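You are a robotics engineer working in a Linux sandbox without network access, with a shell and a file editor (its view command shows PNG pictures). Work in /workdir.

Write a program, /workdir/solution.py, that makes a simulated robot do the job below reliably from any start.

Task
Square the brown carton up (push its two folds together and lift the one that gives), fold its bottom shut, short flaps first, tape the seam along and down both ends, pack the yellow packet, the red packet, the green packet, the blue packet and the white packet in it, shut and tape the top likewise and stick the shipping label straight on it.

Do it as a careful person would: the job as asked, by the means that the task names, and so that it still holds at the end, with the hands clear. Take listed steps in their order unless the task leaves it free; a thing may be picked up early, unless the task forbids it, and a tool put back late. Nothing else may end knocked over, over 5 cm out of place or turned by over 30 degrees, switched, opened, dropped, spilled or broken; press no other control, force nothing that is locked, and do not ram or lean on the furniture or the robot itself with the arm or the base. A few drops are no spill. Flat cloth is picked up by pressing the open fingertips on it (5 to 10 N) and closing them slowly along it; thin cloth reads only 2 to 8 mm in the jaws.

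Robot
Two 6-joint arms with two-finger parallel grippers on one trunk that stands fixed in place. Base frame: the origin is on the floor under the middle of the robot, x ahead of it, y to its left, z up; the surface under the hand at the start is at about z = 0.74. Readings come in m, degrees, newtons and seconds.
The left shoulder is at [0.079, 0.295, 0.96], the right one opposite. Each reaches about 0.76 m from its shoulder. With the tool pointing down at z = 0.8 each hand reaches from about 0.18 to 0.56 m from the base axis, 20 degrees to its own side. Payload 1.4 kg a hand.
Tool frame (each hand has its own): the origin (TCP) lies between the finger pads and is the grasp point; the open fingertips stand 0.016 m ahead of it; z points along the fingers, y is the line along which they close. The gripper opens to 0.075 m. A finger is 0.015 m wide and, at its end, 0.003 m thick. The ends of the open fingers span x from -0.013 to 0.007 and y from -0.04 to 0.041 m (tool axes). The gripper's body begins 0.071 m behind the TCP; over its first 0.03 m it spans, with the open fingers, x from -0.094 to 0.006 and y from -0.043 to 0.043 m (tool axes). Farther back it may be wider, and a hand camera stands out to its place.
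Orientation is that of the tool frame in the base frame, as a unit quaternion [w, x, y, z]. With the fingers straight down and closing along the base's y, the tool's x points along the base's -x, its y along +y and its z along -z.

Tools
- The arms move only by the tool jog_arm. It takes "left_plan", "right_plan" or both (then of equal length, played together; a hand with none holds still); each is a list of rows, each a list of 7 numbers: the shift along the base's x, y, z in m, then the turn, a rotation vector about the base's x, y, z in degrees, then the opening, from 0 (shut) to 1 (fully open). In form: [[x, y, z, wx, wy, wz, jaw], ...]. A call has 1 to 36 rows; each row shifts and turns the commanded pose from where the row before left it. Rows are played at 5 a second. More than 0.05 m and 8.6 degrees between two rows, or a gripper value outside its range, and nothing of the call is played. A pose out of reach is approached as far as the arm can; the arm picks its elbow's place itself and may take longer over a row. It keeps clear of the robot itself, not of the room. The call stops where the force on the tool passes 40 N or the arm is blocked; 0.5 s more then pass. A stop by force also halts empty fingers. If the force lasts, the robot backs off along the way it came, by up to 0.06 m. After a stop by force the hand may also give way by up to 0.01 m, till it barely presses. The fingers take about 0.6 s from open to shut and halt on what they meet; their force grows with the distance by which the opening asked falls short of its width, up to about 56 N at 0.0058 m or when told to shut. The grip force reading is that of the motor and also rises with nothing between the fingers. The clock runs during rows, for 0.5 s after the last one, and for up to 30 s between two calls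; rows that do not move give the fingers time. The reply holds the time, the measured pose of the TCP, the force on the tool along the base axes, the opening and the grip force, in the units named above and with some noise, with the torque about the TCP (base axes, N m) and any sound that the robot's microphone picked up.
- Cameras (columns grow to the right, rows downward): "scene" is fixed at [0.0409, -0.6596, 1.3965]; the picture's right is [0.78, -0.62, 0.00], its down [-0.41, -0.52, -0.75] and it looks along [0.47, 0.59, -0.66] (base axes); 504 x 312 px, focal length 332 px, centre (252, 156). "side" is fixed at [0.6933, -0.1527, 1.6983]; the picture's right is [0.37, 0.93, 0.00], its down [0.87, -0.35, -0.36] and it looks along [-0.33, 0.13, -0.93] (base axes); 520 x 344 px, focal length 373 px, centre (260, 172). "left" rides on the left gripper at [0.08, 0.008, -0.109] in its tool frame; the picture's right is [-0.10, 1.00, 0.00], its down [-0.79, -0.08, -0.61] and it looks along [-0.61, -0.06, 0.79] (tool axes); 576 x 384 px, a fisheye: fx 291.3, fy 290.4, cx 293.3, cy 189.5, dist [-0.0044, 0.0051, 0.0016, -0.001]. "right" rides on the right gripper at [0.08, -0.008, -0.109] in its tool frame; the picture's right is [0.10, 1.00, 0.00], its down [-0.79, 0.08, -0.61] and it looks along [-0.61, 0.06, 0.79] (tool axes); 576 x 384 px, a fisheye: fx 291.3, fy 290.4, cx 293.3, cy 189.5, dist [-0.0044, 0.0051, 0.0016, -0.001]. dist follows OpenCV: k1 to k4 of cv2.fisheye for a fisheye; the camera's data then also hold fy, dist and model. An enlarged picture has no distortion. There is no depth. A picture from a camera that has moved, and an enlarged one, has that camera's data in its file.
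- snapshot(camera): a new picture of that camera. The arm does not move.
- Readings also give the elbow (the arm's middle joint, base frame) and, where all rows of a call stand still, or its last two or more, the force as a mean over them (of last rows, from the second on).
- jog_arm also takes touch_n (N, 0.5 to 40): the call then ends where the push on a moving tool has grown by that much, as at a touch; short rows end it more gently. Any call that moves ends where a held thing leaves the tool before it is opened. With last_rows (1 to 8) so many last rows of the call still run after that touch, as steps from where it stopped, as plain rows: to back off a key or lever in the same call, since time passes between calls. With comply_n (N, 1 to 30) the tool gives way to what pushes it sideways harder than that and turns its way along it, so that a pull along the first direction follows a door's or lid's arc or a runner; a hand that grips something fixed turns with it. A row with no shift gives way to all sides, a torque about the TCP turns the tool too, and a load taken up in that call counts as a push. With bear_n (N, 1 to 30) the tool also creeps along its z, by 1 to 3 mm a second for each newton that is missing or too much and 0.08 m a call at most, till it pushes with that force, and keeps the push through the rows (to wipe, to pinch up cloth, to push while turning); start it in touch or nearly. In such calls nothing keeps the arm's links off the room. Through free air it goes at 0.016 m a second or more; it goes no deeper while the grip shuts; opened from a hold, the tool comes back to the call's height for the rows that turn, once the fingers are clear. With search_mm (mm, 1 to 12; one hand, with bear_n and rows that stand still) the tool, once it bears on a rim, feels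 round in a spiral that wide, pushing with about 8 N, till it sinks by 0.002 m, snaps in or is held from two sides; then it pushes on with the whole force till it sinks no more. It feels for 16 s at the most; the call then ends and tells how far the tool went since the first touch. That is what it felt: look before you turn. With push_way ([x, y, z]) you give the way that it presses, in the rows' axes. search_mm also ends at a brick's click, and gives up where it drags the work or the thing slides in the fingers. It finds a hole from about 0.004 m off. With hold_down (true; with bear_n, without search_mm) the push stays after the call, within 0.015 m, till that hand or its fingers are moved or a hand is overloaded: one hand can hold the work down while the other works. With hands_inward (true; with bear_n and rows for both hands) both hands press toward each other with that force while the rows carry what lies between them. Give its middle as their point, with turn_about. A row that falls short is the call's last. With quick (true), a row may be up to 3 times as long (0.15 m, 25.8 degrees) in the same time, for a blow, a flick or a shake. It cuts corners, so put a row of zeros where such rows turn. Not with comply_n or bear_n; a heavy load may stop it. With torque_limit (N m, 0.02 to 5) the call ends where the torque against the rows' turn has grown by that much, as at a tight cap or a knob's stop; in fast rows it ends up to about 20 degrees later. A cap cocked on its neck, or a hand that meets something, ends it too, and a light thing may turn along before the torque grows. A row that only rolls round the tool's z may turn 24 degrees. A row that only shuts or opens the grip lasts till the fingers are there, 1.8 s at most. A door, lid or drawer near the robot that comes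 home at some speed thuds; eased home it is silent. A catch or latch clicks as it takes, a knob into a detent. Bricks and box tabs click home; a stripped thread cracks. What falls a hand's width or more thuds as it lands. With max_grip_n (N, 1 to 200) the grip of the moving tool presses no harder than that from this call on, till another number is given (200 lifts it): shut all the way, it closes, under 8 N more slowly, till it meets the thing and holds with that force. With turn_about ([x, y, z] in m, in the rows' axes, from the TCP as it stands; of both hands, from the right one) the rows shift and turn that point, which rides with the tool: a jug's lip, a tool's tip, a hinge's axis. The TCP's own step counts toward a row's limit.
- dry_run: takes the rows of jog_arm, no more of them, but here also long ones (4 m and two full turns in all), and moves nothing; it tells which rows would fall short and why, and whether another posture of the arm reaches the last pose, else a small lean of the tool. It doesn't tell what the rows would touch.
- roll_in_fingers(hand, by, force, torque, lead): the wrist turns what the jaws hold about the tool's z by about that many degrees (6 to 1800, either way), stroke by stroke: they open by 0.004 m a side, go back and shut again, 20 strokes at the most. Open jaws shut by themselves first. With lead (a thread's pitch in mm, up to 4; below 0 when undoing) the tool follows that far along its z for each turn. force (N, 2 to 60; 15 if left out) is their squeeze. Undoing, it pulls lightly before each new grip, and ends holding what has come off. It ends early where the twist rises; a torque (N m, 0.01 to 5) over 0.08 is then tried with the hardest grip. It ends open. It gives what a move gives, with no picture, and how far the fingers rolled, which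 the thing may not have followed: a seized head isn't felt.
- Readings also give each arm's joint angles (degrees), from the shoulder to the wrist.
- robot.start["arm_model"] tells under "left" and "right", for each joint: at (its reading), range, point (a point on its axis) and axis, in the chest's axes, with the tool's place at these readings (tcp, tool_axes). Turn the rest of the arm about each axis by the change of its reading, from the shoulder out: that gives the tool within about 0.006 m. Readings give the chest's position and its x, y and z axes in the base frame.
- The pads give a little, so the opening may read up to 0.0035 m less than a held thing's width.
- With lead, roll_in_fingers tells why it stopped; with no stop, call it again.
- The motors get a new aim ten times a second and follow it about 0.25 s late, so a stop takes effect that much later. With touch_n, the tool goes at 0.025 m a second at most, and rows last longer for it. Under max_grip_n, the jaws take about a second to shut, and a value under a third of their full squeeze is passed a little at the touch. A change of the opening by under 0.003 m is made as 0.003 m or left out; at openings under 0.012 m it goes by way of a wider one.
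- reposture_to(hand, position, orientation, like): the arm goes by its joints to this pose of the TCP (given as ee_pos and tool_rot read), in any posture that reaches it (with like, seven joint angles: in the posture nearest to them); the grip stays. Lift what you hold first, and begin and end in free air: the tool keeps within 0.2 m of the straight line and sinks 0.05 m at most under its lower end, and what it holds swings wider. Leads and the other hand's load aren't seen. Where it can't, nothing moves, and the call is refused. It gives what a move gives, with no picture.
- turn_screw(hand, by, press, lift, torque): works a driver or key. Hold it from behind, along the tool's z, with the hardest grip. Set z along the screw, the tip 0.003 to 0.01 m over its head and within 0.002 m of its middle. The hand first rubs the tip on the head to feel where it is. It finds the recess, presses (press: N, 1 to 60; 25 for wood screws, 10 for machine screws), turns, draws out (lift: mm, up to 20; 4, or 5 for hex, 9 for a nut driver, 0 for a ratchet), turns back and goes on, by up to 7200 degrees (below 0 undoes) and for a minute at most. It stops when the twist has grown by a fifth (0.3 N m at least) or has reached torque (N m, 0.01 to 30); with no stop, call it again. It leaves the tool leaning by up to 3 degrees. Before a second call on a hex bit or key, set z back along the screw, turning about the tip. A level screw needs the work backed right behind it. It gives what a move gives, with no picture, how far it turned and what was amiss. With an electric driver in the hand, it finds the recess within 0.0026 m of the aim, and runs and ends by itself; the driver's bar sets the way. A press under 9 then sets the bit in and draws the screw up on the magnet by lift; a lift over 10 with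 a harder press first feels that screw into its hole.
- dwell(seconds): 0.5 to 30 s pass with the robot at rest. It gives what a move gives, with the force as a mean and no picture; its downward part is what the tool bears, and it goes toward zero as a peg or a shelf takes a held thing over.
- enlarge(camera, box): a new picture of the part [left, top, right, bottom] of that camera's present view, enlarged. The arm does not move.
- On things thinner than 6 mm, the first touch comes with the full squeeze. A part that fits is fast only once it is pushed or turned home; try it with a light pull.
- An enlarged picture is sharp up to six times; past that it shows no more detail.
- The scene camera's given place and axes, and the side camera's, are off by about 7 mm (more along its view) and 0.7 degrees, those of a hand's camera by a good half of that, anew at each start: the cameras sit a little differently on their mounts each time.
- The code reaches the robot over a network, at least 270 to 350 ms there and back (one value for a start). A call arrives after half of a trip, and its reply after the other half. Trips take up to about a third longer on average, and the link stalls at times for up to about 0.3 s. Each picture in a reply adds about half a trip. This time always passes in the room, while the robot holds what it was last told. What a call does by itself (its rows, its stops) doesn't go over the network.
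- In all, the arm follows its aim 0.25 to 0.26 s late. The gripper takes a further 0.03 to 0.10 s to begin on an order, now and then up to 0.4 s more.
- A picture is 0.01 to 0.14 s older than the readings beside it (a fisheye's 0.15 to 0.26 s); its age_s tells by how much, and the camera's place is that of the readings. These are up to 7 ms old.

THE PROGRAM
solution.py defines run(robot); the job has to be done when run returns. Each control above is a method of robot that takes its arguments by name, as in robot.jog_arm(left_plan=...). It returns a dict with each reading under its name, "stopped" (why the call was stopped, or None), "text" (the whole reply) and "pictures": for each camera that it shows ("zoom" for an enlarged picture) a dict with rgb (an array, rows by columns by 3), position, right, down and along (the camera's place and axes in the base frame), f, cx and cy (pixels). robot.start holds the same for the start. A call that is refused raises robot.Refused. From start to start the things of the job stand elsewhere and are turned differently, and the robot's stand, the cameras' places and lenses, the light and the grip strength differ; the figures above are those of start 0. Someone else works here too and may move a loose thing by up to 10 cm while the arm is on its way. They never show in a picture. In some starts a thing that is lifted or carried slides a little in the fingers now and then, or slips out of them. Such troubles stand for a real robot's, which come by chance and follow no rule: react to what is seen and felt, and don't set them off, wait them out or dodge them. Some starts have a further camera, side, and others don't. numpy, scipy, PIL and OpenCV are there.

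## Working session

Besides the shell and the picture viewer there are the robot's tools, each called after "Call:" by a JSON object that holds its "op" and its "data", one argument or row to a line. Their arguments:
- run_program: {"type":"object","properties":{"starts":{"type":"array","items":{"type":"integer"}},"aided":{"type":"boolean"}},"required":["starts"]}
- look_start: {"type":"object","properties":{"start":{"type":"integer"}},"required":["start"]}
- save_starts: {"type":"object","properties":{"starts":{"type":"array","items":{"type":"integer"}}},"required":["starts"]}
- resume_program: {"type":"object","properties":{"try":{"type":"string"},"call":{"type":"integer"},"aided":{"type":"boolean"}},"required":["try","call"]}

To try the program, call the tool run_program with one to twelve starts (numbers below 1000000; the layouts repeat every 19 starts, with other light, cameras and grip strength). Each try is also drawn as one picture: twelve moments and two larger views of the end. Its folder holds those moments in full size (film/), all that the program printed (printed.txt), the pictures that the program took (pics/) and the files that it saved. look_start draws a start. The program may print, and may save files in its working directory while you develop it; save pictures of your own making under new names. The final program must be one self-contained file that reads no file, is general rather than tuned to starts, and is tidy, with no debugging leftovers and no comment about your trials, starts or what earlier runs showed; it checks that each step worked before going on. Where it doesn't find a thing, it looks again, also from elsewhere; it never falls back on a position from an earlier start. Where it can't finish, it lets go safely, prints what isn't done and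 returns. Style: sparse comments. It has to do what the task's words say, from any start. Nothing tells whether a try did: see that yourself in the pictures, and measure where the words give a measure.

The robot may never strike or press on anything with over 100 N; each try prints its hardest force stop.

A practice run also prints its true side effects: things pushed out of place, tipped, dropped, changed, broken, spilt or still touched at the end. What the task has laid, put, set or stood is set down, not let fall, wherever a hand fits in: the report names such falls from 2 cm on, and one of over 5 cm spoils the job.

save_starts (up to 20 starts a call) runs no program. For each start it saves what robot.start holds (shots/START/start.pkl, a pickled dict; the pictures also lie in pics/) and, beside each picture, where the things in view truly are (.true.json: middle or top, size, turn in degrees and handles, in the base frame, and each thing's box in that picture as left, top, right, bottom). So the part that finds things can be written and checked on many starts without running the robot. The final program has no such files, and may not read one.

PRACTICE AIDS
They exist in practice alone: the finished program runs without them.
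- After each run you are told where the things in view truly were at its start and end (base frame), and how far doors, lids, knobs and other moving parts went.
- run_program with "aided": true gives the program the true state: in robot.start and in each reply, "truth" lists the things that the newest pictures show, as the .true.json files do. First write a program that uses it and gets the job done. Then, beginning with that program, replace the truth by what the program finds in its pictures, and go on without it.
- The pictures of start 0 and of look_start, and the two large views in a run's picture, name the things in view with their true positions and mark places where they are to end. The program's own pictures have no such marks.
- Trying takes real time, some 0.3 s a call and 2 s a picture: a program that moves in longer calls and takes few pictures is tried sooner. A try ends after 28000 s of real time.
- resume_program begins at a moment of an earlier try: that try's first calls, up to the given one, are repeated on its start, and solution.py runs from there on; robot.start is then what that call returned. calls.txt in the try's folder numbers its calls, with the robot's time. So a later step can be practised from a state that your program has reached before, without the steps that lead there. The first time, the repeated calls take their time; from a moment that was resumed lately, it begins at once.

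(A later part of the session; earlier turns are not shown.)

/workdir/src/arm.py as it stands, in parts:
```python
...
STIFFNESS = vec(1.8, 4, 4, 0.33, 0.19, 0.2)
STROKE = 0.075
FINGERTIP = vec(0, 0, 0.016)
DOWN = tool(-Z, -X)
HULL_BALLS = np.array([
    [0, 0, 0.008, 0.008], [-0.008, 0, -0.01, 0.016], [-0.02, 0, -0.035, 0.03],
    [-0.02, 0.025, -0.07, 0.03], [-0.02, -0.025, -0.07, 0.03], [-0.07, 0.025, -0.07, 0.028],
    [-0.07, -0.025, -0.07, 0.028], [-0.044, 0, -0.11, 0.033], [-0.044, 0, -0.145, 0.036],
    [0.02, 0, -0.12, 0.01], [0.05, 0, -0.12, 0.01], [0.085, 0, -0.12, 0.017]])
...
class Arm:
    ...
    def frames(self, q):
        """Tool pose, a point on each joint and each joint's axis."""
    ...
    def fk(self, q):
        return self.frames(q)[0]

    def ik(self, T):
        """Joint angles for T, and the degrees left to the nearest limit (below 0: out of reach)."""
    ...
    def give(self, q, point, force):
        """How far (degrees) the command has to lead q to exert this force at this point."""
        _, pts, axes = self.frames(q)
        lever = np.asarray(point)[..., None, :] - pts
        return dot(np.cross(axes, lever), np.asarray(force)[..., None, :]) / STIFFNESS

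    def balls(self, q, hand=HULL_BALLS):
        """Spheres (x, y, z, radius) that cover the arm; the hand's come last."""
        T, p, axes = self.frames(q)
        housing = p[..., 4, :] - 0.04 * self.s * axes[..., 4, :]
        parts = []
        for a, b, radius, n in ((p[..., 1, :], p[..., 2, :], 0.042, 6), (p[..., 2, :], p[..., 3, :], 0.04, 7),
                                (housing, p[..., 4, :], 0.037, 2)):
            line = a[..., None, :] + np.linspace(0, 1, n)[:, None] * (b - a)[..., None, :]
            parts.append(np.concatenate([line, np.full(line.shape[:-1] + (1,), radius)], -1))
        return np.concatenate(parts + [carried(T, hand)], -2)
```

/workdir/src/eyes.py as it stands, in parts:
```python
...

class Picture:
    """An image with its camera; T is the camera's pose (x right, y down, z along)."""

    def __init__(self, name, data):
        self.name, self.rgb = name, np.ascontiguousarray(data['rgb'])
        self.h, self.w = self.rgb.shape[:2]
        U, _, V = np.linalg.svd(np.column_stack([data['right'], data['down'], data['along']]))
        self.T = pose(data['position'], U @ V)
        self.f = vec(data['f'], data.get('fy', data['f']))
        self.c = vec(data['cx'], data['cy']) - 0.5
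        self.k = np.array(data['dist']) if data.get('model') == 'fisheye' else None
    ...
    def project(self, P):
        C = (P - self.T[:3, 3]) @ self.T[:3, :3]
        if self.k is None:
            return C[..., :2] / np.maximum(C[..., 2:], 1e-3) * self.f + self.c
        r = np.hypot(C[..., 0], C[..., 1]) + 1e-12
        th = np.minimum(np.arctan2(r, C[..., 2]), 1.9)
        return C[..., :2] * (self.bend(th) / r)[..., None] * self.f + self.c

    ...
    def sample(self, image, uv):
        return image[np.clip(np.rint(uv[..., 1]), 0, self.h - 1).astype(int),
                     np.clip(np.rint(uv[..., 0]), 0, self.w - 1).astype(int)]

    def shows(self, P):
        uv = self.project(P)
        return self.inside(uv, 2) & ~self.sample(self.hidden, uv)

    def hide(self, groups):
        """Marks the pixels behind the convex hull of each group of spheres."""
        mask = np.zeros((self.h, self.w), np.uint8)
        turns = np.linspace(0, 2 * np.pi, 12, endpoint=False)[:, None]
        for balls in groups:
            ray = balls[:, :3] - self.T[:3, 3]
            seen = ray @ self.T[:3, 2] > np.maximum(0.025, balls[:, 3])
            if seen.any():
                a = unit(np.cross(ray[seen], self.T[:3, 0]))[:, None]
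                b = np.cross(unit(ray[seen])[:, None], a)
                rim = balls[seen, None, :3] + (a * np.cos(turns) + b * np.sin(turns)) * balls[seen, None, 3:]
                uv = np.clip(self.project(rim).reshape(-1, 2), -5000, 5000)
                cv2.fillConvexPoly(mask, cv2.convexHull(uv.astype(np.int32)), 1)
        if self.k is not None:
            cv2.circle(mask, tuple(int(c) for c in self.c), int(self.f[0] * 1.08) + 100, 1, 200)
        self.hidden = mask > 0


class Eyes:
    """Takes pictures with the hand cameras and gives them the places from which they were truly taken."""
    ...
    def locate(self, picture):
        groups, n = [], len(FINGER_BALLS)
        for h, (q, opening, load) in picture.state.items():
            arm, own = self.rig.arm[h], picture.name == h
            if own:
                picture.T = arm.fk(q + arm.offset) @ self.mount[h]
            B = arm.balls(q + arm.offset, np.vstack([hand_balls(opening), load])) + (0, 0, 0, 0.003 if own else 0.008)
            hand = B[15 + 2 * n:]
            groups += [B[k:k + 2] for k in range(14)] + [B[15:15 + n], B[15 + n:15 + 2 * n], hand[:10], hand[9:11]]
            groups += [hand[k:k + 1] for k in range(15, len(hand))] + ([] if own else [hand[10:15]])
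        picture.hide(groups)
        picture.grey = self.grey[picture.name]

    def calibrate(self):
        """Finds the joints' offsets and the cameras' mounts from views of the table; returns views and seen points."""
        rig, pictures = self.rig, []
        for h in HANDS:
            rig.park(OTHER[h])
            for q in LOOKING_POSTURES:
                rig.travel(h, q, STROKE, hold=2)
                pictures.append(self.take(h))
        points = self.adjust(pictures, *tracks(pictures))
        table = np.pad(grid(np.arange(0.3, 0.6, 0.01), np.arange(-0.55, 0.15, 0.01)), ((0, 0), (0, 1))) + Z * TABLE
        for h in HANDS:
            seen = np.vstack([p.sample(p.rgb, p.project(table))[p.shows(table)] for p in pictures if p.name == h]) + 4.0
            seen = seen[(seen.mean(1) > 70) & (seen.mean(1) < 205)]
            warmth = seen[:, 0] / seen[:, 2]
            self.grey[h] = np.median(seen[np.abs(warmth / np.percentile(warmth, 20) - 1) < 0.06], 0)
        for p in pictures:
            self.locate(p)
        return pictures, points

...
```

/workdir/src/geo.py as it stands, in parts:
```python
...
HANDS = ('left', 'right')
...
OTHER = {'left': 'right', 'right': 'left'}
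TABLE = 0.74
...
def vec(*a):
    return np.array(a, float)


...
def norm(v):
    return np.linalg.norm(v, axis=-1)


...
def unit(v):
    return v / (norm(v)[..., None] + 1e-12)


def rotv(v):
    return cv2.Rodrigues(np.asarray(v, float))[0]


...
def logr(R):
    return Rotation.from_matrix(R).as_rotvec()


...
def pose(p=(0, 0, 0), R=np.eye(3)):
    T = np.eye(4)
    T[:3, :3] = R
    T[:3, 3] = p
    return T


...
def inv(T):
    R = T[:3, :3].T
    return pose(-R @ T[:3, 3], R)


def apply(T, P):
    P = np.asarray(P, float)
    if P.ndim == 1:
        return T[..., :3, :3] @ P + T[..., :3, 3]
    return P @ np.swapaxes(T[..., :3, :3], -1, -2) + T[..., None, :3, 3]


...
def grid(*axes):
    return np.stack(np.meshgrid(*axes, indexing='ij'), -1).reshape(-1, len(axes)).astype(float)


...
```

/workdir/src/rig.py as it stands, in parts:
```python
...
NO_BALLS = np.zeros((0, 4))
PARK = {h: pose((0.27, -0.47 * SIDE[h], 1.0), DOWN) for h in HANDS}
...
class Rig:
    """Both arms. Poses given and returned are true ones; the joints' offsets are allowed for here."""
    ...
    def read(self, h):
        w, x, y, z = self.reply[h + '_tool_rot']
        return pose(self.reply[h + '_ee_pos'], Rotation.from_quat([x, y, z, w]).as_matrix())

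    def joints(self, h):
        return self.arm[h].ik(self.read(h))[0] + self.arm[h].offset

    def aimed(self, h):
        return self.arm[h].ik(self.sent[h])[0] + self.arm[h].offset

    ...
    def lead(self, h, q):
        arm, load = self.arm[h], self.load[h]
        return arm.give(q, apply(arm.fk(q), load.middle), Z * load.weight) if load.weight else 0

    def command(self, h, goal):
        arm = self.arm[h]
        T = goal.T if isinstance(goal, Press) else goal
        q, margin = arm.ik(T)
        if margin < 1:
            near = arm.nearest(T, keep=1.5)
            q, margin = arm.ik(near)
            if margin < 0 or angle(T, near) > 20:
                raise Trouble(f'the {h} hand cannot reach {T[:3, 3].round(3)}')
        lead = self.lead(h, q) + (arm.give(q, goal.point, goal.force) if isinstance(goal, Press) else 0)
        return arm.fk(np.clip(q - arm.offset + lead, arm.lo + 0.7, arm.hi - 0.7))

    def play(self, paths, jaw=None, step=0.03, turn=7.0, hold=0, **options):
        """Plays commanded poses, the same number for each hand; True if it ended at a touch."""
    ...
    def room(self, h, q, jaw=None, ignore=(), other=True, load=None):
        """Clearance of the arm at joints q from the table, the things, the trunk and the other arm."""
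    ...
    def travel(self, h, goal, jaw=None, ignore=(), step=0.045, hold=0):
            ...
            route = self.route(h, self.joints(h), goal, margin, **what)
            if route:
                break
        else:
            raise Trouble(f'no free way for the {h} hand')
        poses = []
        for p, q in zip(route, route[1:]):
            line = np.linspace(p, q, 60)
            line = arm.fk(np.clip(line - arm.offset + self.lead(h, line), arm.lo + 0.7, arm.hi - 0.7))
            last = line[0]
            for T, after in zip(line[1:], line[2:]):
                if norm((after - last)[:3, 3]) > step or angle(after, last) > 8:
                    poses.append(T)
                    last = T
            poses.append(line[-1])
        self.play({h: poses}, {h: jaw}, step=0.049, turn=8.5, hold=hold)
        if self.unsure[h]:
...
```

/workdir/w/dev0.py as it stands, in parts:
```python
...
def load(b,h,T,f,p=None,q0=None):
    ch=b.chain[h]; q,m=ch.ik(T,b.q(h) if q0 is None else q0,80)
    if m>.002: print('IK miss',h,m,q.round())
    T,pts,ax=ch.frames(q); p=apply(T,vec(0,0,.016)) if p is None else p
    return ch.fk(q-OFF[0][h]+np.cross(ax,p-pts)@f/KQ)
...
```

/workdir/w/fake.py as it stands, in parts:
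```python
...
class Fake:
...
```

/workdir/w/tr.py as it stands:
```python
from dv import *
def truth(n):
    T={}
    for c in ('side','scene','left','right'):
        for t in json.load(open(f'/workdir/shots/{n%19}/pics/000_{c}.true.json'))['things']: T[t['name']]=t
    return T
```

View /workdir/w/a.png

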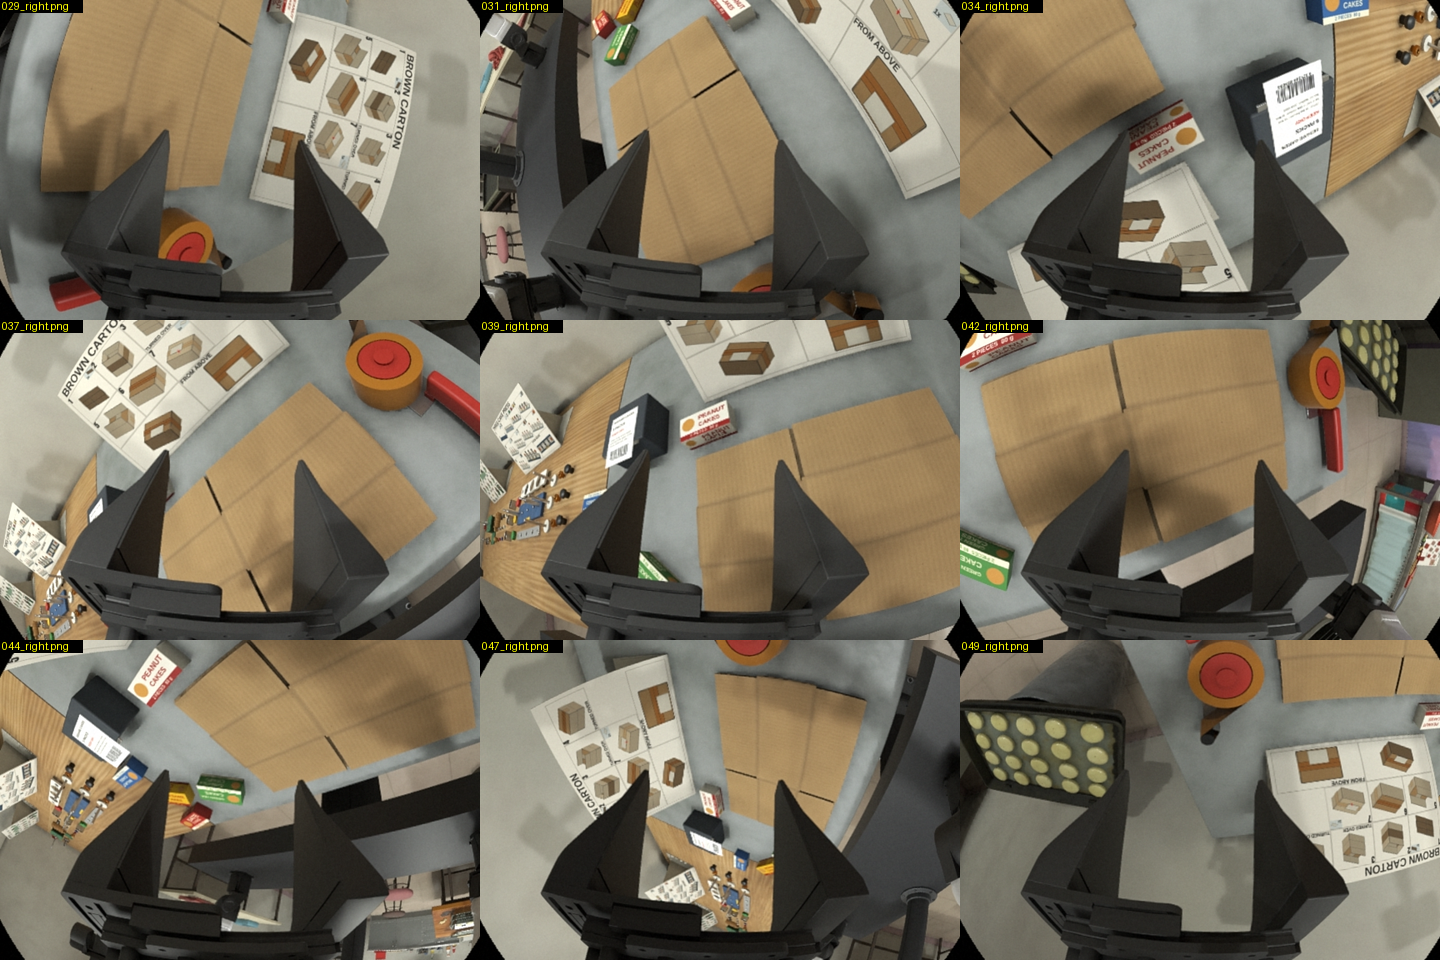

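```bash
cd /workdir/w; cat > ld.py <<'E'
from tr import *
from eyes import *
from fake import Fake
from PIL import Image
def calpics(d):
    """rig, eyes, the 18 calibration pictures of a run dir (uncalibrated)"""
    n=int(d.split('start')[1]); rig=Rig(Fake(n%19)); E=Eyes(rig); P=[]
    fs=sorted(f for f in glob.glob(d+'/pics/*_[lr]*.png') if '/000_' not in f and ('left' in f or 'right' in f))[:18]
    other={'right':PARK['right'],'left':PARK['left']}
    for f in fs:
        h=f.split('_')[-1][:-4]; data=json.load(open(f[:-3]+'json')); data['rgb']=np.array(Image.open(f).convert('RGB'))
        p=Picture(h,data); T={h:p.T@inv(E.mount[h]),OTHER[h]:PARK[OTHER[h]]}
        p.state={k:(rig.arm[k].ik(T[k])[0],.075,NO_BALLS) for k in HANDS}; E.locate(p); P.append(p)
    return rig,E,P
def truth2(n):
    T=truth(n); G=json.load(open('/workdir/w/guns.json')).get(str(n%19))
    if G: T['red tape gun']=dict(centre=[G[0],G[1],.769],yaw=G[2])
    return T
E
cat > guns.json <<'E'
{"0":[0.34,-0.472,5],"5":[0.527,-0.588,3],"1":[0.368,-0.417,4],"3":[0.468,-0.567,4],"4":[0.518,-0.46,7],"7":[0.302,-0.549,8],"15":[0.363,-0.6,17],"18":[0.518,-0.617,4]}
E
cd ../src; python3 - <<'E'
s=open('arm.py').read()
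s=s.replace("""STROKE = 0.075
""","""SAG = vec(0, 0.9, 0, 1.8, 4, 0)
PLAY = vec(0, 0, 0, 0.18, 0, 0)
STROKE = 0.075
""")
s=s.replace('''    def balls(self, q, hand=HULL_BALLS):''','''    def error(self, q):
        """How far (degrees) the joints stand from what their motors read: zero offset, sag and play."""
        lever = self.give(q, apply(self.fk(q), vec(-0.04, 0, -0.1)), -Z) * STIFFNESS
        return self.offset + SAG * lever + PLAY * np.tanh(lever / 0.005)

    def true(self, read):
        return read + self.error(read)

    def motor(self, q, lead=0):
        return np.clip(q - self.error(q) + lead, self.lo + 0.7, self.hi - 0.7)

    def balls(self, q, hand=HULL_BALLS):''')
open('arm.py','w').write(s)
s=open('rig.py').read()
s=s.replace("return self.arm[h].ik(self.read(h))[0] + self.arm[h].offset","return self.arm[h].true(self.arm[h].ik(self.read(h))[0])")
s=s.replace("return self.arm[h].ik(self.sent[h])[0] + self.arm[h].offset","return self.arm[h].true(self.arm[h].ik(self.sent[h])[0])")
s=s.replace("return arm.fk(np.clip(q - arm.offset + lead, arm.lo + 0.7, arm.hi - 0.7))","return arm.fk(arm.motor(q, lead))")
s=s.replace("line = arm.fk(np.clip(line - arm.offset + self.lead(h, line), arm.lo + 0.7, arm.hi - 0.7))","line = arm.fk(arm.motor(line, self.lead(h, line)))")
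open('rig.py','w').write(s)
s=open('eyes.py').read()
s=s.replace("picture.T = arm.fk(q + arm.offset) @ self.mount[h]","picture.T = arm.fk(arm.true(q)) @ self.mount[h]").replace("B = arm.balls(q + arm.offset,","B = arm.balls(arm.true(q),")
s=s.replace('''    def hide(self, groups):''','''    def from_above(self, image, corner, shape, res):
        """The image laid on a level grid that starts at corner (rows along x), and where that shows the room."""
        coarse = (shape[0] // 4, shape[1] // 4)
        plane = corner + np.pad((grid(*map(np.arange, coarse)) * 4 + 1.5) * res, ((0, 0), (0, 1))).reshape(*coarse, 3)
        uv = cv2.resize(self.project(plane).astype(np.float32), shape[::-1])
        return cv2.remap(image, uv, None, cv2.INTER_LINEAR), cv2.remap(np.uint8(~self.hidden), uv, None, cv2.INTER_NEAREST)

    def hide(self, groups):''')
i=s.index('    def calibrate(self):')
s=s[:i]+'''    def calibrate(self, pictures):
        """Finds the joints' offsets, the cameras' mounts and the table's grey from views of the table."""
        drawn = dict(self.mount)
        x = self.adjust(pictures, drawn, np.zeros(24), tracks(pictures, TABLE + 0.022, 0.1, 0.003, 0.045))
        for reach in (0.012, 0.006):
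            found = [t for top, doubt in KNOWN_TOPS for t in tracks(pictures, TABLE + top, doubt, 0.00125, reach)]
            x = self.adjust(pictures, drawn, x, found)
        table = np.pad(grid(np.arange(0.3, 0.6, 0.01), np.arange(-0.55, 0.15, 0.01)), ((0, 0), (0, 1))) + Z * TABLE
        for h in HANDS:
            seen = np.vstack([p.sample(p.rgb, p.project(table))[p.shows(table)] for p in pictures if p.name == h]) + 4.0
            seen = seen[(seen.mean(1) > 70) & (seen.mean(1) < 205)]
            warmth = seen[:, 0] / seen[:, 2]
            self.grey[h] = np.median(seen[np.abs(warmth / np.percentile(warmth, 20) - 1) < 0.06], 0)
        for p in pictures:
            self.locate(p)

    def adjust(self, pictures, drawn, x, found):
        """Bundle adjustment over the offsets and the mounts (x, in units of their spread)."""
        arms = self.rig.arm
        view, point, bearing = map(np.array, zip(*[(k, n, b) for n, (_, _, seen) in enumerate(found) for k, b in seen]))
        start, doubt = np.array([t[0] for t in found]), np.array([t[1] for t in found])
        joints = [arms[p.name].true(p.state[p.name][0]) - arms[p.name].offset for p in pictures]

        def model(x):
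            x = x.reshape(2, 12) * (2, 0.4, 0.4, 3, 2, 3, 0.004, 0.004, 0.005, 0.007, 0.007, 0.007)
            return {h: (x[k, :6], drawn[h] @ pose(x[k, 6:9], rotv(x[k, 9:]))) for k, h in enumerate(HANDS)}

        def cameras(x):
            M = model(x)
            return np.array([arms[p.name].fk(q + M[p.name][0]) @ M[p.name][1] for p, q in zip(pictures, joints)])

        points = start.copy()
        for turn in range(18):
            T = cameras(x)
            if turn % 6 == 0:
                moved = [cameras(x + 0.01 * e) for e in np.eye(len(x))]
                slope = np.stack([np.c_[(M - T)[:, :3, 3], logr(M[:, :3, :3] @ T[:, :3, :3].transpose(0, 2, 1))]
                                  for M in moved], -1) / 0.01
            d = points[point] - T[view, :3, 3]
            u, ray = unit(d), np.einsum('nij,nj->ni', T[view, :3, :3], bearing)
            miss, slack = (u - ray) * 300, max(1, 20 * 0.7 ** turn)
            weight = 0.7 / np.sqrt(1 + (norm(miss) / slack) ** 2)[:, None]
            Jp = (np.eye(3) - u[:, :, None] * u[:, None]) * (300 * weight / norm(d)[:, None])[..., None]
            Jr = np.cross(ray[:, None], -np.eye(3)) * 300 * weight[..., None]
            Jx, e = np.concatenate([-Jp, Jr], 2) @ slope[view], miss * weight
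            held = 10 + Z * (1 / (doubt ** 2 + ((points - start)[:, 2] / slack) ** 2))[:, None]
            V, W, g = held[:, None] * np.eye(3), np.zeros((len(points), 3, len(x))), (points - start) * held
            np.add.at(V, point, Jp.transpose(0, 2, 1) @ Jp)
            np.add.at(W, point, Jp.transpose(0, 2, 1) @ Jx)
            np.add.at(g, point, np.einsum('nij,ni->nj', Jp, e))
            V, J = np.linalg.inv(V), Jx.reshape(-1, len(x))
            VW = V @ W
            H = J.T @ J - W.reshape(-1, len(x)).T @ VW.reshape(-1, len(x)) + 9 * np.eye(len(x))
            dx = -np.linalg.solve(H, J.T @ e.ravel() - np.einsum('nik,ni->k', VW, g) + 9 * x)
            x = x + dx
            points -= np.einsum('nij,nj->ni', V, g) + VW @ dx
        for h, (offset, mount) in model(x).items():
            arms[h].offset, self.mount[h] = offset, mount
        for p in pictures:
            self.locate(p)
        self.agreeing = np.bincount(view, norm(miss) < 2, len(pictures))
        self.dbg = view, point, norm(miss), points, start
        return x


def tracks(pictures, z, doubt, res, reach):
    """Patches at height z that show in several pictures, as (place, doubt of its height, [(picture, bearing)])."""
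    corner, shape = vec(0.1, -0.72, z), (4 * int(0.18 / res), 4 * int(0.28 / res))
    half, search = 11, round(reach / res)
    flats, usable = zip(*[p.from_above(p.rgb, corner, shape, res) for p in pictures])
    flats = [cv2.GaussianBlur(f, (0, 0), 0.8) for f in flats]
    usable = np.array([cv2.erode(m, np.ones((2 * half + 1,) * 2), borderValue=0) for m in usable])
    cells = corner + np.pad(grid(np.arange(0, shape[0], 4), np.arange(0, shape[1], 4)) * res, ((0, 0), (0, 1)))
    sharp = np.array([cv2.resize(np.float32((p.T[2, 3] - z) / norm(cells - p.T[:3, 3]) ** 2).reshape(shape[0] // 4, -1),
                                 shape[::-1]) for p in pictures]) * usable
    best, found = sharp.argmax(0), []
    for k, flat in enumerate(flats):
        strength = cv2.cornerMinEigenVal(flat[..., 2], 9) * ((best == k) & (sharp[k] > 1.5))
        peaks = np.argwhere((strength == cv2.dilate(strength, np.ones((11, 11)))) & (strength > 4e-5))
        for r, c in peaks[np.argsort(-strength[tuple(peaks.T)])][:60]:
            patch, place, seen = flat[r - half:r + half + 1, c - half:c + half + 1], corner + vec(r, c, 0) * res, []
            if min(r, c, shape[0] - 1 - r, shape[1] - 1 - c) < half + search:
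                continue
            for j in np.flatnonzero(sharp[:, r, c] > 0.9):
                n = half + search
                fit = cv2.matchTemplate(flats[j][r - n:r + n + 1, c - n:c + n + 1], patch, cv2.TM_CCOEFF_NORMED)
                a, b = np.unravel_index(fit.argmax(), fit.shape)
                if fit[a, b] > 0.8 and 0 < min(a, b) and max(a, b) < 2 * search and usable[j, r + a - search, c + b - search]:
                    fine = [(v[0] - v[2]) / (2 * (v[0] + v[2]) - 4 * v[1] - 1e-9) for v in (fit[a - 1:a + 2, b], fit[a, b - 1:b + 2])]
                    at = place + vec(a - search + fine[0], b - search + fine[1], 0) * res
                    seen.append((j, unit((at - pictures[j].T[:3, 3]) @ pictures[j].T[:3, :3])))
            if len(seen) >= max(3, 0.45 * np.sum(sharp[:, r, c] > 0.9)):
                found.append((place, doubt, seen))
    return found
'''
s=s.replace('''

class Picture:''','''KNOWN_TOPS = ((0.012, 0.004), (0.034, 0.001), (0.056, 0.003), (0.075, 0.002))


class Picture:''',1)
open('eyes.py','w').write(s)
E
cd ../w; cat > t33.py <<'E'
from ld import *
import eyes
ims=[]
for d in sorted(glob.glob('../runs/06[12]_*')):
    n=int(d.split('start')[1]); rig,E,P=calpics(d); t0=time.process_time()
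    adj=E.adjust
    def a2(*a):
        x=adj(*a); view,point,miss,pts,st=E.dbg
        print('    n',len(pts),'med',[round(float(np.median(miss[view==k])),1) if (view==k).any() else 0 for k in range(18)],[rig.arm[h].offset.round(1).tolist() for h in HANDS]); return x
    E.adjust=a2; E.calibrate(P); del E.adjust
    view,point,miss,pts,st=E.dbg
    print(n,'cpu %.1f'%(time.process_time()-t0),E.agreeing.astype(int),{round(z,3):(int((abs(st[:,2]-z)<1e-6).sum()),round(1000*float(np.median((pts-st)[abs(st[:,2]-z)<1e-6,2])),1)) for z in set(st[:,2].tolist())})
    rig.robot=None; pickle.dump((rig,E,P),open(f'cal{n}.pkl','wb'))
E
python3 t33.py
```

```text
    n 61 med [0.7, 1.3, 0.8, 0.8, 1.0, 1.9, 1.1, 1.0, 0.9, 0.7, 2.8, 3.2, 1.0, 0.7, 2.3, 0.8, 0.5, 1.4] [[0.3, 0.1, -0.0, -2.7, -0.2, 0.1], [-0.4, 0.1, 0.0, -1.8, -0.7, -3.8]]
    n 272 med [0.5, 2.2, 0.9, 2.2, 1.5, 1.1, 0.7, 1.2, 1.0, 0.5, 0.7, 0.7, 1.8, 1.1, 0.8, 0.4, 1.8, 1.9] [[-0.1, -0.2, -0.2, -2.5, -0.5, -0.1], [-0.3, 0.0, -0.0, -2.0, -0.7, -4.1]]
    n 150 med [0.4, 2.0, 0.5, 2.6, 1.9, 0.6, 0.7, 1.0, 0.7, 0.6, 0.5, 0.6, 0.8, 0.9, 0.6, 0.4, 1.6, 1.6] [[-0.1, -0.1, -0.1, -2.6, -0.5, -0.1], [-0.3, -0.0, -0.0, -2.1, -0.7, -4.2]]
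107 cpu 18.8 [66 33 41 13 49 71 45 49 45 16 40 38 20 68 47 76 24 14] {0.752: (52, -0.6), 0.774: (77, -0.1), 0.815: (21, -0.2)}
    n 61 med [3.1, 0.4, 0.5, 1.3, 0.7, 0.4, 0.8, 0.5, 1.0, 0.9, 0.9, 0.7, 0.4, 0.5, 1.3, 0.9, 0.6, 0.7] [[-0.5, 0.1, 0.1, 0.7, 0.2, -1.3], [0.8, 0.0, -0.0, -0.4, 0.8, -1.8]]
    n 359 med [0.6, 0.9, 0.9, 1.2, 1.8, 0.8, 0.7, 1.8, 2.0, 0.8, 0.7, 0.5, 0.9, 1.6, 1.0, 0.6, 1.5, 1.1] [[-0.5, -0.3, 0.4, 0.6, 0.3, -1.3], [1.0, -0.1, -0.0, -0.5, 0.9, -1.8]]
    n 191 med [0.4, 0.8, 0.6, 0.5, 1.6, 0.5, 0.5, 2.1, 2.3, 0.6, 0.6, 0.4, 0.6, 1.1, 1.1, 0.5, 1.2, 1.1] [[-0.5, -0.3, 0.4, 0.6, 0.3, -1.4], [0.9, -0.1, -0.0, -0.5, 0.9, -1.8]]
5 cpu 25.4 [38 51 65 38 63 52 83 11 10 27 81 61 59 98 69 73 57 43] {0.752: (74, -0.6), 0.774: (106, -0.1), 0.815: (10, -0.1), 0.796: (1, 1.0)}
    n 46 med [0.3, 2.2, 2.6, 0.5, 4.4, 1.7, 2.8, 2.2, 2.1, 1.6, 2.8, 0.6, 0.8, 2.3, 1.5, 0.7, 1.7, 1.1] [[0.8, -0.1, 0.0, -0.1, 0.1, -1.9], [-1.3, 0.1, 0.1, 2.6, -1.7, -4.3]]
    n 375 med [0.6, 3.7, 0.6, 1.7, 2.2, 2.0, 1.0, 0.9, 0.7, 0.6, 1.0, 2.0, 0.9, 1.3, 1.1, 0.7, 1.2, 1.0] [[0.9, -0.2, 0.3, -0.6, -0.1, -2.2], [-1.4, 0.4, -0.1, 2.7, -1.8, -5.0]]
    n 182 med [0.4, 4.0, 0.5, 1.3, 2.3, 1.5, 1.0, 0.7, 0.9, 0.6, 0.6, 1.9, 0.6, 1.1, 1.0, 0.5, 0.6, 0.5] [[0.9, -0.2, 0.2, -0.6, -0.3, -2.3], [-1.5, 0.4, 0.0, 2.6, -1.8, -5.0]]
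20 cpu 20.4 [70  6 44 31 25 39 37 66 51 36 47 26 47 62 43 54 39 49] {0.752: (74, 0.2), 0.774: (74, -0.1), 0.815: (15, -0.1), 0.796: (19, -0.6)}
    n 67 med [1.7, 0.4, 0.8, 0.6, 0.6, 1.0, 1.2, 1.2, 0.7, 1.8, 1.6, 2.4, 0.9, 0.9, 1.2, 1.6, 1.0, 0.7] [[-0.8, 0.1, -0.0, -0.6, -0.1, 0.2], [0.6, 0.2, -0.0, -2.0, -0.1, 0.7]]
    n 296 med [1.5, 0.3, 0.5, 1.5, 0.7, 0.6, 0.4, 3.4, 4.4, 1.8, 0.5, 0.6, 0.9, 0.8, 0.5, 0.3, 2.8, 3.7] [[-0.9, -0.0, -0.2, -0.6, 0.0, -0.1], [0.4, 0.0, -0.3, -2.0, 0.0, 0.4]]
    n 158 med [1.8, 0.2, 0.6, 1.3, 0.7, 0.5, 0.3, 1.8, 0, 1.1, 0.4, 0.5, 0.8, 0.5, 0.3, 0.3, 1.6, 3.9] [[-1.0, -0.1, -0.2, -0.7, 0.0, -0.2], [0.4, -0.0, -0.3, -2.1, 0.0, 0.4]]
22 cpu 20.5 [ 15  51  56  35  90  54  79   1   0  16  73  67  50 106  66  89  12   1] {0.752: (47, -0.8), 0.774: (88, -0.1), 0.815: (22, 0.1), 0.796: (1, -1.3)}
    n 65 med [1.4, 0.5, 0.7, 0.6, 1.2, 0.8, 1.9, 0.6, 2.9, 0.5, 0.4, 2.3, 0.5, 0.7, 2.0, 1.0, 0.9, 0.6] [[-0.5, 0.1, 0.1, 3.0, 1.2, 1.5], [0.6, 0.0, 0.0, 0.8, -0.2, 0.1]]
    n 346 med [0.6, 1.0, 0.7, 1.3, 0.9, 1.1, 1.1, 1.2, 1.0, 1.5, 0.5, 0.7, 1.4, 1.4, 1.9, 1.0, 2.6, 1.6] [[-0.7, 0.0, 0.2, 3.0, 1.3, 1.9], [1.0, -0.0, -0.1, 0.7, -0.1, 0.3]]
    n 188 med [0.5, 1.3, 0.7, 1.1, 0.9, 1.0, 0.8, 0.9, 0.7, 1.1, 0.6, 0.7, 1.2, 1.2, 1.1, 0.6, 1.5, 0.7] [[-0.8, 0.0, 0.2, 3.0, 1.3, 1.9], [1.0, 0.0, 0.0, 0.5, -0.1, 0.3]]
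23 cpu 23.5 [ 54  46  76  50 113  58  49  57  54  28  37  59  44  74  31  39  33  41] {0.752: (82, -0.5), 0.774: (85, -0.1), 0.815: (13, -0.6), 0.796: (8, -0.6)}
    n 60 med [0.5, 1.2, 0.6, 0.7, 0.6, 1.2, 0.7, 1.4, 0.5, 2.9, 0.7, 1.3, 2.1, 0.5, 1.2, 1.0, 2.9, 0.5] [[-1.4, 0.1, 0.1, 2.8, 1.4, 0.2], [1.2, 0.0, -0.0, -1.6, -1.5, 0.9]]
    n 331 med [0.6, 0.8, 0.6, 2.0, 0.9, 0.8, 0.8, 1.5, 2.0, 2.4, 0.4, 0.6, 1.5, 0.6, 0.6, 0.6, 2.9, 3.7] [[-1.6, 0.3, -0.0, 2.8, 1.4, 0.1], [1.1, -0.0, -0.1, -1.8, -1.8, 0.7]]
    n 165 med [0.4, 0.7, 0.7, 1.4, 0.9, 0.7, 0.5, 1.4, 1.7, 1.2, 0.4, 0.4, 1.6, 0.4, 0.4, 0.5, 2.2, 0.9] [[-1.6, 0.2, 0.0, 2.7, 1.5, -0.0], [1.1, -0.0, -0.0, -1.9, -1.8, 0.7]]
26 cpu 20.1 [46 37 45 15 73 49 82 23 22 17 65 45 39 84 73 64 11 10] {0.752: (50, -0.7), 0.774: (74, -0.0), 0.815: (37, -0.2), 0.796: (4, 0.2)}
    n 76 med [0.8, 0.8, 2.5, 0.7, 1.0, 1.8, 0.9, 1.0, 0.8, 0.6, 1.2, 5.3, 0.6, 0.9, 2.5, 3.7, 1.2, 1.1] [[-0.7, 0.1, 0.1, -0.4, -2.2, -1.1], [-1.4, 0.2, 0.1, 1.5, -2.1, 4.2]]
    n 455 med [0.8, 1.2, 2.3, 1.7, 1.1, 1.0, 1.0, 2.2, 2.1, 1.2, 0.7, 1.8, 1.6, 0.7, 1.7, 0.9, 1.8, 2.1] [[-0.6, 0.1, -0.1, -0.3, -2.2, -1.6], [-1.5, 0.4, -0.1, 1.7, -2.2, 4.1]]
    n 202 med [1.0, 0.6, 1.3, 1.5, 0.5, 0.8, 0.4, 1.9, 1.6, 1.2, 0.5, 1.3, 1.5, 0.5, 0.7, 0.6, 1.7, 2.4] [[-0.5, 0.1, -0.2, -0.5, -2.1, -1.9], [-1.7, 0.4, -0.1, 1.6, -2.2, 3.9]]
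34 cpu 25.3 [ 24  42  45  30  94  46  96  16  11  45  61  47  36 110  69  69  26  10] {0.752: (71, -1.0), 0.774: (76, 0.1), 0.815: (46, -0.1), 0.796: (9, 0.1)}
    n 57 med [1.5, 5.6, 0.9, 7.3, 1.6, 0.5, 0.8, 1.5, 2.7, 0.7, 0.5, 1.8, 0.6, 0.4, 1.1, 0.7, 0.5, 1.8] [[0.9, 0.1, -0.0, -2.3, 0.6, 1.2], [-1.2, 0.1, 0.0, 0.6, -0.0, 3.0]]
    n 271 med [2.7, 0.6, 0.6, 2.8, 0.9, 0.5, 0.6, 4.2, 5.3, 0.7, 0.4, 0.6, 0.7, 0.5, 0.9, 0.5, 1.3, 1.6] [[1.2, -0.2, -0.3, -2.0, 0.9, 1.1], [-1.4, 0.2, -0.3, 0.7, -0.0, 3.0]]
    n 138 med [3.3, 0.5, 0.6, 3.0, 0.7, 0.3, 0.7, 1.5, 2.5, 0.6, 0.3, 0.5, 0.7, 0.4, 0.6, 0.3, 1.4, 1.8] [[1.1, -0.2, -0.3, -2.1, 1.0, 1.0], [-1.4, 0.2, -0.2, 0.6, -0.0, 3.0]]
37 cpu 20.2 [ 4 34 56  4 85 47 63  4  1 38 54 59 46 96 54 51 33 34] {0.752: (46, -1.0), 0.774: (81, -0.1), 0.815: (11, -0.2)}
```

```bash
cd /workdir/w; cat > t34.py <<'E'
from ld import *
import eyes
from scipy.optimize import least_squares
from scipy.sparse import lil_matrix
OUT=[]
for n in (107,5,20,22,23,26,34,37):
    rig,E,P=pickle.load(open(f'cal{n}.pkl','rb'))
    found=[t for top,doubt in KNOWN_TOPS for t in tracks(P,TABLE+top,doubt,.00125,.012)]
    view,point,bearing=map(np.array,zip(*[(k,i,b) for i,(_,_,seen) in enumerate(found) for k,b in seen])); start=np.array([t[0] for t in found]); doubt=np.array([t[1] for t in found])
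    T0=np.array([p.T for p in P]); T=T0.copy(); pts=start.copy(); X_=np.zeros(18*6); sp=np.tile([.003]*3+[.008]*3,18)
    for turn in range(25):
        x=(X_*sp).reshape(18,6); T=np.array([pose(A[:3,3]+e[:3],rotv(e[3:])@A[:3,:3]) for A,e in zip(T0,x)])
        d=pts[point]-T[view,:3,3]; u,ray=unit(d),np.einsum('nij,nj->ni',T[view,:3,:3],bearing); miss=(u-ray)*300; slack=max(.7,10*.7**turn)
        w=1/np.sqrt(1+(norm(miss)/slack)**2)[:,None]
        Jp=(np.eye(3)-u[:,:,None]*u[:,None])*(300*w/norm(d)[:,None])[...,None]; Jr=np.cross(ray[:,None],-np.eye(3))*300*w[...,None]
        Jx=np.zeros((len(view),3,108)); J6=np.concatenate([-Jp,Jr],2)*sp[:6]
        for k in range(18): Jx[view==k,:,6*k:6*k+6]=J6[view==k]
        e=miss*w; held=10+Z*(1/(doubt**2+((pts-start)[:,2]/slack)**2))[:,None]
        V,W,g=held[:,None]*np.eye(3),np.zeros((len(pts),3,108)),(pts-start)*held
        np.add.at(V,point,Jp.transpose(0,2,1)@Jp); np.add.at(W,point,Jp.transpose(0,2,1)@Jx); np.add.at(g,point,np.einsum('nij,ni->nj',Jp,e))
        V,J=np.linalg.inv(V),Jx.reshape(-1,108); VW=V@W
        H=J.T@J-W.reshape(-1,108).T@VW.reshape(-1,108)+np.eye(108); dx=-np.linalg.solve(H,J.T@e.ravel()-np.einsum('nik,ni->k',VW,g)+X_); X_+=dx; pts-=np.einsum('nij,nj->ni',V,g)+VW@dx
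    print(n,[round(float(np.median(norm(miss)[view==k])),1) for k in range(18)])
    good=norm(miss)<1.5
    OUT.append(dict(n=n,T=T,q=[p.state[p.name][0] for p in P],view=view[good],point=point[good],bearing=bearing[good],pts=pts,start=start,doubt=doubt,mount=E.mount,off={h:rig.arm[h].offset for h in HANDS},x=x))
pickle.dump(OUT,open('free.pkl','wb'))
x=np.array([o['x'] for o in OUT])*([1000]*3+[57.3]*3)
for k in range(18): print(k,np.median(x[:,k],0).round(2),x[:,k].std(0).round(2))
E
time python3 t34.py
```

```text
107 [0.2, 0.2, 0.3, 0.3, 0.3, 0.2, 0.4, 0.4, 0.2, 0.5, 0.3, 0.3, 0.6, 0.3, 0.3, 0.3, 0.6, 0.4]
5 [0.5, 0.3, 0.3, 0.5, 0.3, 0.4, 0.3, 0.4, 0.4, 0.2, 0.2, 0.2, 0.2, 0.3, 0.3, 0.3, 0.4, 0.3]
20 [0.2, 0.2, 0.3, 0.3, 0.3, 0.6, 0.6, 0.2, 0.1, 0.4, 0.5, 0.3, 0.6, 0.2, 0.4, 0.4, 0.8, 0.5]
22 [0.2, 0.2, 0.3, 0.3, 0.2, 0.2, 0.2, 0.4, 0.2, 0.3, 0.2, 0.2, 0.2, 0.2, 0.2, 0.2, 0.2, 0.2]
23 [0.2, 0.2, 0.3, 0.2, 0.3, 0.3, 0.3, 0.4, 0.3, 0.5, 0.5, 0.4, 1.4, 0.4, 0.6, 0.6, 1.4, 0.4]
26 [0.3, 0.3, 0.3, 0.7, 0.3, 0.3, 0.3, 0.5, 1.2, 0.2, 0.3, 0.3, 0.2, 0.2, 0.3, 0.3, 0.6, 0.3]
34 [0.4, 0.3, 0.4, 0.5, 0.3, 0.4, 0.3, 0.5, 0.5, 0.4, 0.4, 0.4, 0.5, 0.3, 0.6, 0.3, 0.6, 0.5]
37 [0.3, 0.3, 0.2, 0.5, 0.3, 0.3, 0.3, 1.6, 2.0, 0.3, 0.2, 0.2, 0.2, 0.2, 0.3, 0.3, 0.4, 0.2]
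0 [ 0.31 -0.21  0.16  0.07 -0.22  0.04] [1.23 1.26 0.79 0.2  0.18 0.22]
1 [-0.55 -0.32 -0.26  0.06 -0.11 -0.11] [1.23 0.73 1.13 0.1  0.09 0.1 ]
2 [-0.76 -1.94 -0.78  0.26 -0.24  0.02] [1.21 1.14 0.39 0.21 0.22 0.13]
3 [ 0.13  1.18  0.61 -0.08 -0.41 -0.2 ] [1.03 0.67 1.36 0.21 0.2  0.25]
4 [-0.74  1.22  0.28 -0.1  -0.29  0.02] [1.04 0.93 1.31 0.16 0.16 0.27]
5 [-1.99 -0.68  0.43  0.11 -0.32 -0.14] [1.05 0.87 0.68 0.2  0.15 0.14]
6 [-0.46 -0.45  0.67  0.05 -0.21  0.14] [0.97 0.82 0.55 0.15 0.16 0.15]
7 [ 0.15 -0.67  0.19 -0.25 -0.31 -0.03] [0.85 1.07 0.79 0.26 0.07 0.15]
8 [ 1.58 -0.76  1.03 -0.05 -0.3  -0.13] [0.76 0.83 0.82 0.17 0.13 0.12]
9 [ 0.9   0.14  0.68 -0.05 -0.12 -0.16] [0.42 0.8  0.82 0.19 0.08 0.1 ]
10 [-0.09  0.18  0.74 -0.1  -0.1   0.01] [0.39 0.49 1.04 0.1  0.12 0.13]
11 [-0.86  1.22 -0.31 -0.2  -0.1   0.01] [1.47 0.32 1.14 0.11 0.16 0.11]
12 [ 0.68 -0.45  0.58 -0.02 -0.22  0.03] [0.56 0.52 1.01 0.11 0.1  0.18]
13 [ 0.82 -0.6  -0.45 -0.11 -0.1   0.09] [0.97 1.13 0.67 0.16 0.09 0.21]
14 [-0.69  0.13  0.15 -0.05 -0.1  -0.01] [0.76 0.65 0.51 0.11 0.14 0.15]
15 [-0.65  0.7   0.79 -0.15 -0.12 -0.13] [0.47 0.9  0.4  0.11 0.11 0.07]
16 [ 0.93  0.78 -0.12  0.14 -0.2   0.11] [0.61 0.95 0.59 0.2  0.09 0.1 ]
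17 [ 1.66  0.77  0.5   0.05 -0.34  0.17] [0.85 0.58 0.44 0.14 0.13 0.17]
real	1m27.902s
user	1m26.193s
sys	0m0.933s
```

```bash
cd /workdir/w; cat > t35.py <<'E'
from ld import *
OUT=pickle.load(open('free.pkl','rb')); rig=Rig(Fake(0)); M0=Eyes(rig).mount; arms=rig.arm; I=np.eye(6)
def feats(h,q,prev):
    arm=arms[h]; F,pts,ax=arm.frames(q); lev=arm.give(q,apply(F,vec(-.04,0,-.1)),-Z)*STIFFNESS
    el=dot(np.cross(ax[1],pts[2]-pts[1]),-Z)
    f={'k2':I[1]*lev[1]*2,'k3':I[2]*lev[2]*2,'k4':I[3]*lev[3]*7,'k5':I[4]*lev[4]*7,'e2':I[1]*el*2,'b4':I[3]*np.tanh(lev[3]/.005)*.4,'b5':I[4]*np.tanh(lev[4]/.005)*.4,'b6':I[5]*np.tanh(lev[5]/.001)*.4}
    for j in range(6): f['m%d'%(j+1)]=I[j]*np.tanh((q[j]-prev[j])/3)*.3
    for j in range(6): f['s%d'%(j+1)]=I[j]*(q[j]-(20,10,100,50,90,0)[j])*.005
    for j in (1,2,3): f['o%d'%(j+1)]=I[j]*.5
    return f
def run(names,extra):
    ns=len(names)+len(extra); xs=np.zeros(ns); X_=[np.zeros(24) for o in OUT]; PT=[o['pts'].copy() for o in OUT]; sp=np.array((2,.3,.3,3,2,3,.004,.004,.005,.007,.007,.007))
    for o,x in zip(OUT,X_):
        for k,h in enumerate(HANDS): x[12*k:12*k+6]=o['off'][h]/sp[:6]
    Fs=[[np.array([feats(HANDS[k//9],o['q'][k],o['q'][k-1] if k%9 else arms[HANDS[k//9]].ik(PARK[HANDS[k//9]])[0])[n] for n in names]).reshape(-1,6) for k in range(18)] for o in OUT]
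    for turn in range(7):
        HH=np.eye(ns)*.5; gg=xs*.5; keep=[]; cost=[]
        for i,o in enumerate(OUT):
            view,point,B0,pts=o['view'],o['point'],o['bearing'],PT[i]
            def cams(z):
                x=z[:24].reshape(2,12)*sp; s=z[24:]; ex=dict(zip(extra,s[len(names):]))
                T=np.array([arms[HANDS[k//9]].fk(o['q'][k]+x[k//9,:6]+s[:len(names)]@Fs[i][k])@M0[HANDS[k//9]]@pose(x[k//9,6:9],rotv(x[k//9,9:])) for k in range(18)])
                T[:,2,3]+=ex.get('z',0)*.005
                th=np.arccos(B0[:,2]); m=unit(B0[:,:2])*(th*(1+.01*ex.get('f',0)+.01*ex.get('k',0)*th*th))[:,None]*(1+.003*ex.get('a',0)*vec(1,-1))+vec(ex.get('cx',0),ex.get('cy',0))/300; th=norm(m)
                return T,np.c_[unit(m)*np.sin(th)[:,None],np.cos(th)]
            z=np.r_[X_[i],xs]; T,B=cams(z); mv=[cams(z+.01*e) for e in np.eye(len(z))]
            slope=np.stack([np.c_[(M-T)[:,:3,3],logr(M[:,:3,:3]@T[:,:3,:3].transpose(0,2,1))] for M,_ in mv],-1)/.01; sb=np.stack([(b-B)/.01 for _,b in mv],-1)
            d=pts[point]-T[view,:3,3]; u,ray=unit(d),np.einsum('nij,nj->ni',T[view,:3,:3],B); miss=(u-ray)*300; slack=max(1.5,8*.5**turn)
            w=.5/np.sqrt(1+(norm(miss)/slack)**2)[:,None]; cost.append(np.sqrt((np.minimum(norm(miss),4)**2).mean()))
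            Jp=(np.eye(3)-u[:,:,None]*u[:,None])*(300*w/norm(d)[:,None])[...,None]; Jr=np.cross(ray[:,None],-np.eye(3))*300*w[...,None]
            Jx=np.concatenate([-Jp,Jr],2)@slope[view]-300*w[...,None]*(T[view,:3,:3]@sb); e=miss*w; held=10+Z*(1/(o['doubt']**2+((pts-o['start'])[:,2]/slack)**2))[:,None]; N=len(z)
            V,W,g=held[:,None]*np.eye(3),np.zeros((len(pts),3,N)),(pts-o['start'])*held
            np.add.at(V,point,Jp.transpose(0,2,1)@Jp); np.add.at(W,point,Jp.transpose(0,2,1)@Jx); np.add.at(g,point,np.einsum('nij,ni->nj',Jp,e))
            V,J=np.linalg.inv(V),Jx.reshape(-1,N); VW=V@W
            H=J.T@J-W.reshape(-1,N).T@VW.reshape(-1,N); b=J.T@e.ravel()-np.einsum('nik,ni->k',VW,g); H[:24,:24]+=np.eye(24); b[:24]+=X_[i]
            Ai=np.linalg.inv(H[:24,:24]); HH+=H[24:,24:]-H[24:,:24]@Ai@H[:24,24:]; gg+=b[24:]-H[24:,:24]@Ai@b[:24]; keep.append((Ai,H[:24,24:],b[:24],V,g,VW))
        ds=-np.linalg.solve(HH,gg) if ns else np.zeros(0); xs=xs+ds
        for i,(Ai,Hs,b,V,g,VW) in enumerate(keep):
            dx=-Ai@(b+Hs@ds); X_[i]=X_[i]+dx; PT[i]-=np.einsum('nij,nj->ni',V,g)+VW@np.r_[dx,ds]
    print('rms %.2f'%np.mean(cost),np.round(cost,2),dict(zip(names+extra,xs.round(2).tolist())),'mean own',(np.mean(X_,0).reshape(2,12).mean(0)).round(1),flush=True)
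for a in sys.argv[1:]:
    a=a.split(','); ex=[k for k in a if k in('z','f','k','a','cx','cy')]; run([k for k in a if k not in ex and k!='-'],ex)
E
time python3 t35.py - k2,k3,k4,k5,b4,b5,o2,o3 k2,k3,k4,k5,b4,b5,o2,o3,z k2,k3,k4,k5,b4,b5,o2,o3,f,k,a,cx,cy k2,k3,k4,k5,b4,b5,b6,e2,m1,m2,m3,m4,m5,m6,o2,o3,z,f,k,a
```

```text
rms 1.57 [1.6  1.55 1.59 1.55 1.44 1.59 1.71 1.56] {} mean own [-0.1  2.4 -1.4  0.1 -0.1 -0.2  0.3 -0.  -0.9 -0.2  0.5  0.3]
rms 1.27 [1.37 1.31 1.3  1.14 1.18 1.22 1.39 1.26] {'k2': 1.51, 'k3': -2.6, 'k4': 1.12, 'k5': 1.18, 'b4': 0.41, 'b5': -0.25, 'o2': -2.25, 'o3': 3.44} mean own [-0.  -0.   0.1 -0.1 -0.1 -0.1  0.4  0.2 -0.2  0.6  0.4  0.2]
rms 1.25 [1.29 1.27 1.24 1.12 1.15 1.23 1.42 1.25] {'k2': 1.11, 'k3': -1.18, 'k4': 0.91, 'k5': 1.51, 'b4': 0.47, 'b5': -0.24, 'o2': -0.75, 'o3': 2.13, 'z': 0.94} mean own [-0.  -0.   0.  -0.2 -0.1 -0.1  0.4  0.1 -0.1  0.6  0.4  0.2]
rms 1.27 [1.37 1.31 1.3  1.14 1.18 1.21 1.38 1.26] {'k2': 1.46, 'k3': -2.48, 'k4': 1.05, 'k5': 1.08, 'b4': 0.4, 'b5': -0.23, 'o2': -2.08, 'o3': 3.24, 'f': -0.19, 'k': 0.04, 'a': 0.3, 'cx': 0.68, 'cy': 0.05} mean own [-0.  -0.   0.1 -0.1 -0.1 -0.1  0.3  0.2 -0.4  0.6  0.2  0.1]
rms 1.16 [1.23 1.16 1.19 0.95 1.09 1.16 1.33 1.18] {'k2': -1.15, 'k3': 0.99, 'k4': 0.22, 'k5': -0.48, 'b4': 0.45, 'b5': 0.89, 'b6': 0.04, 'e2': 1.76, 'm1': -0.4, 'm2': 0.98, 'm3': 0.28, 'm4': -0.46, 'm5': -0.64, 'm6': 0.05, 'o2': 1.34, 'o3': -0.08, 'z': 0.88, 'f': -0.52, 'k': 0.22, 'a': -0.08} mean own [-0.   0.  -0.  -0.2 -0.1 -0.   0.3 -0.2 -0.2  0.4  0.4  0.2]
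real	0m28.875s
user	0m41.961s
sys	0m0.290s
```

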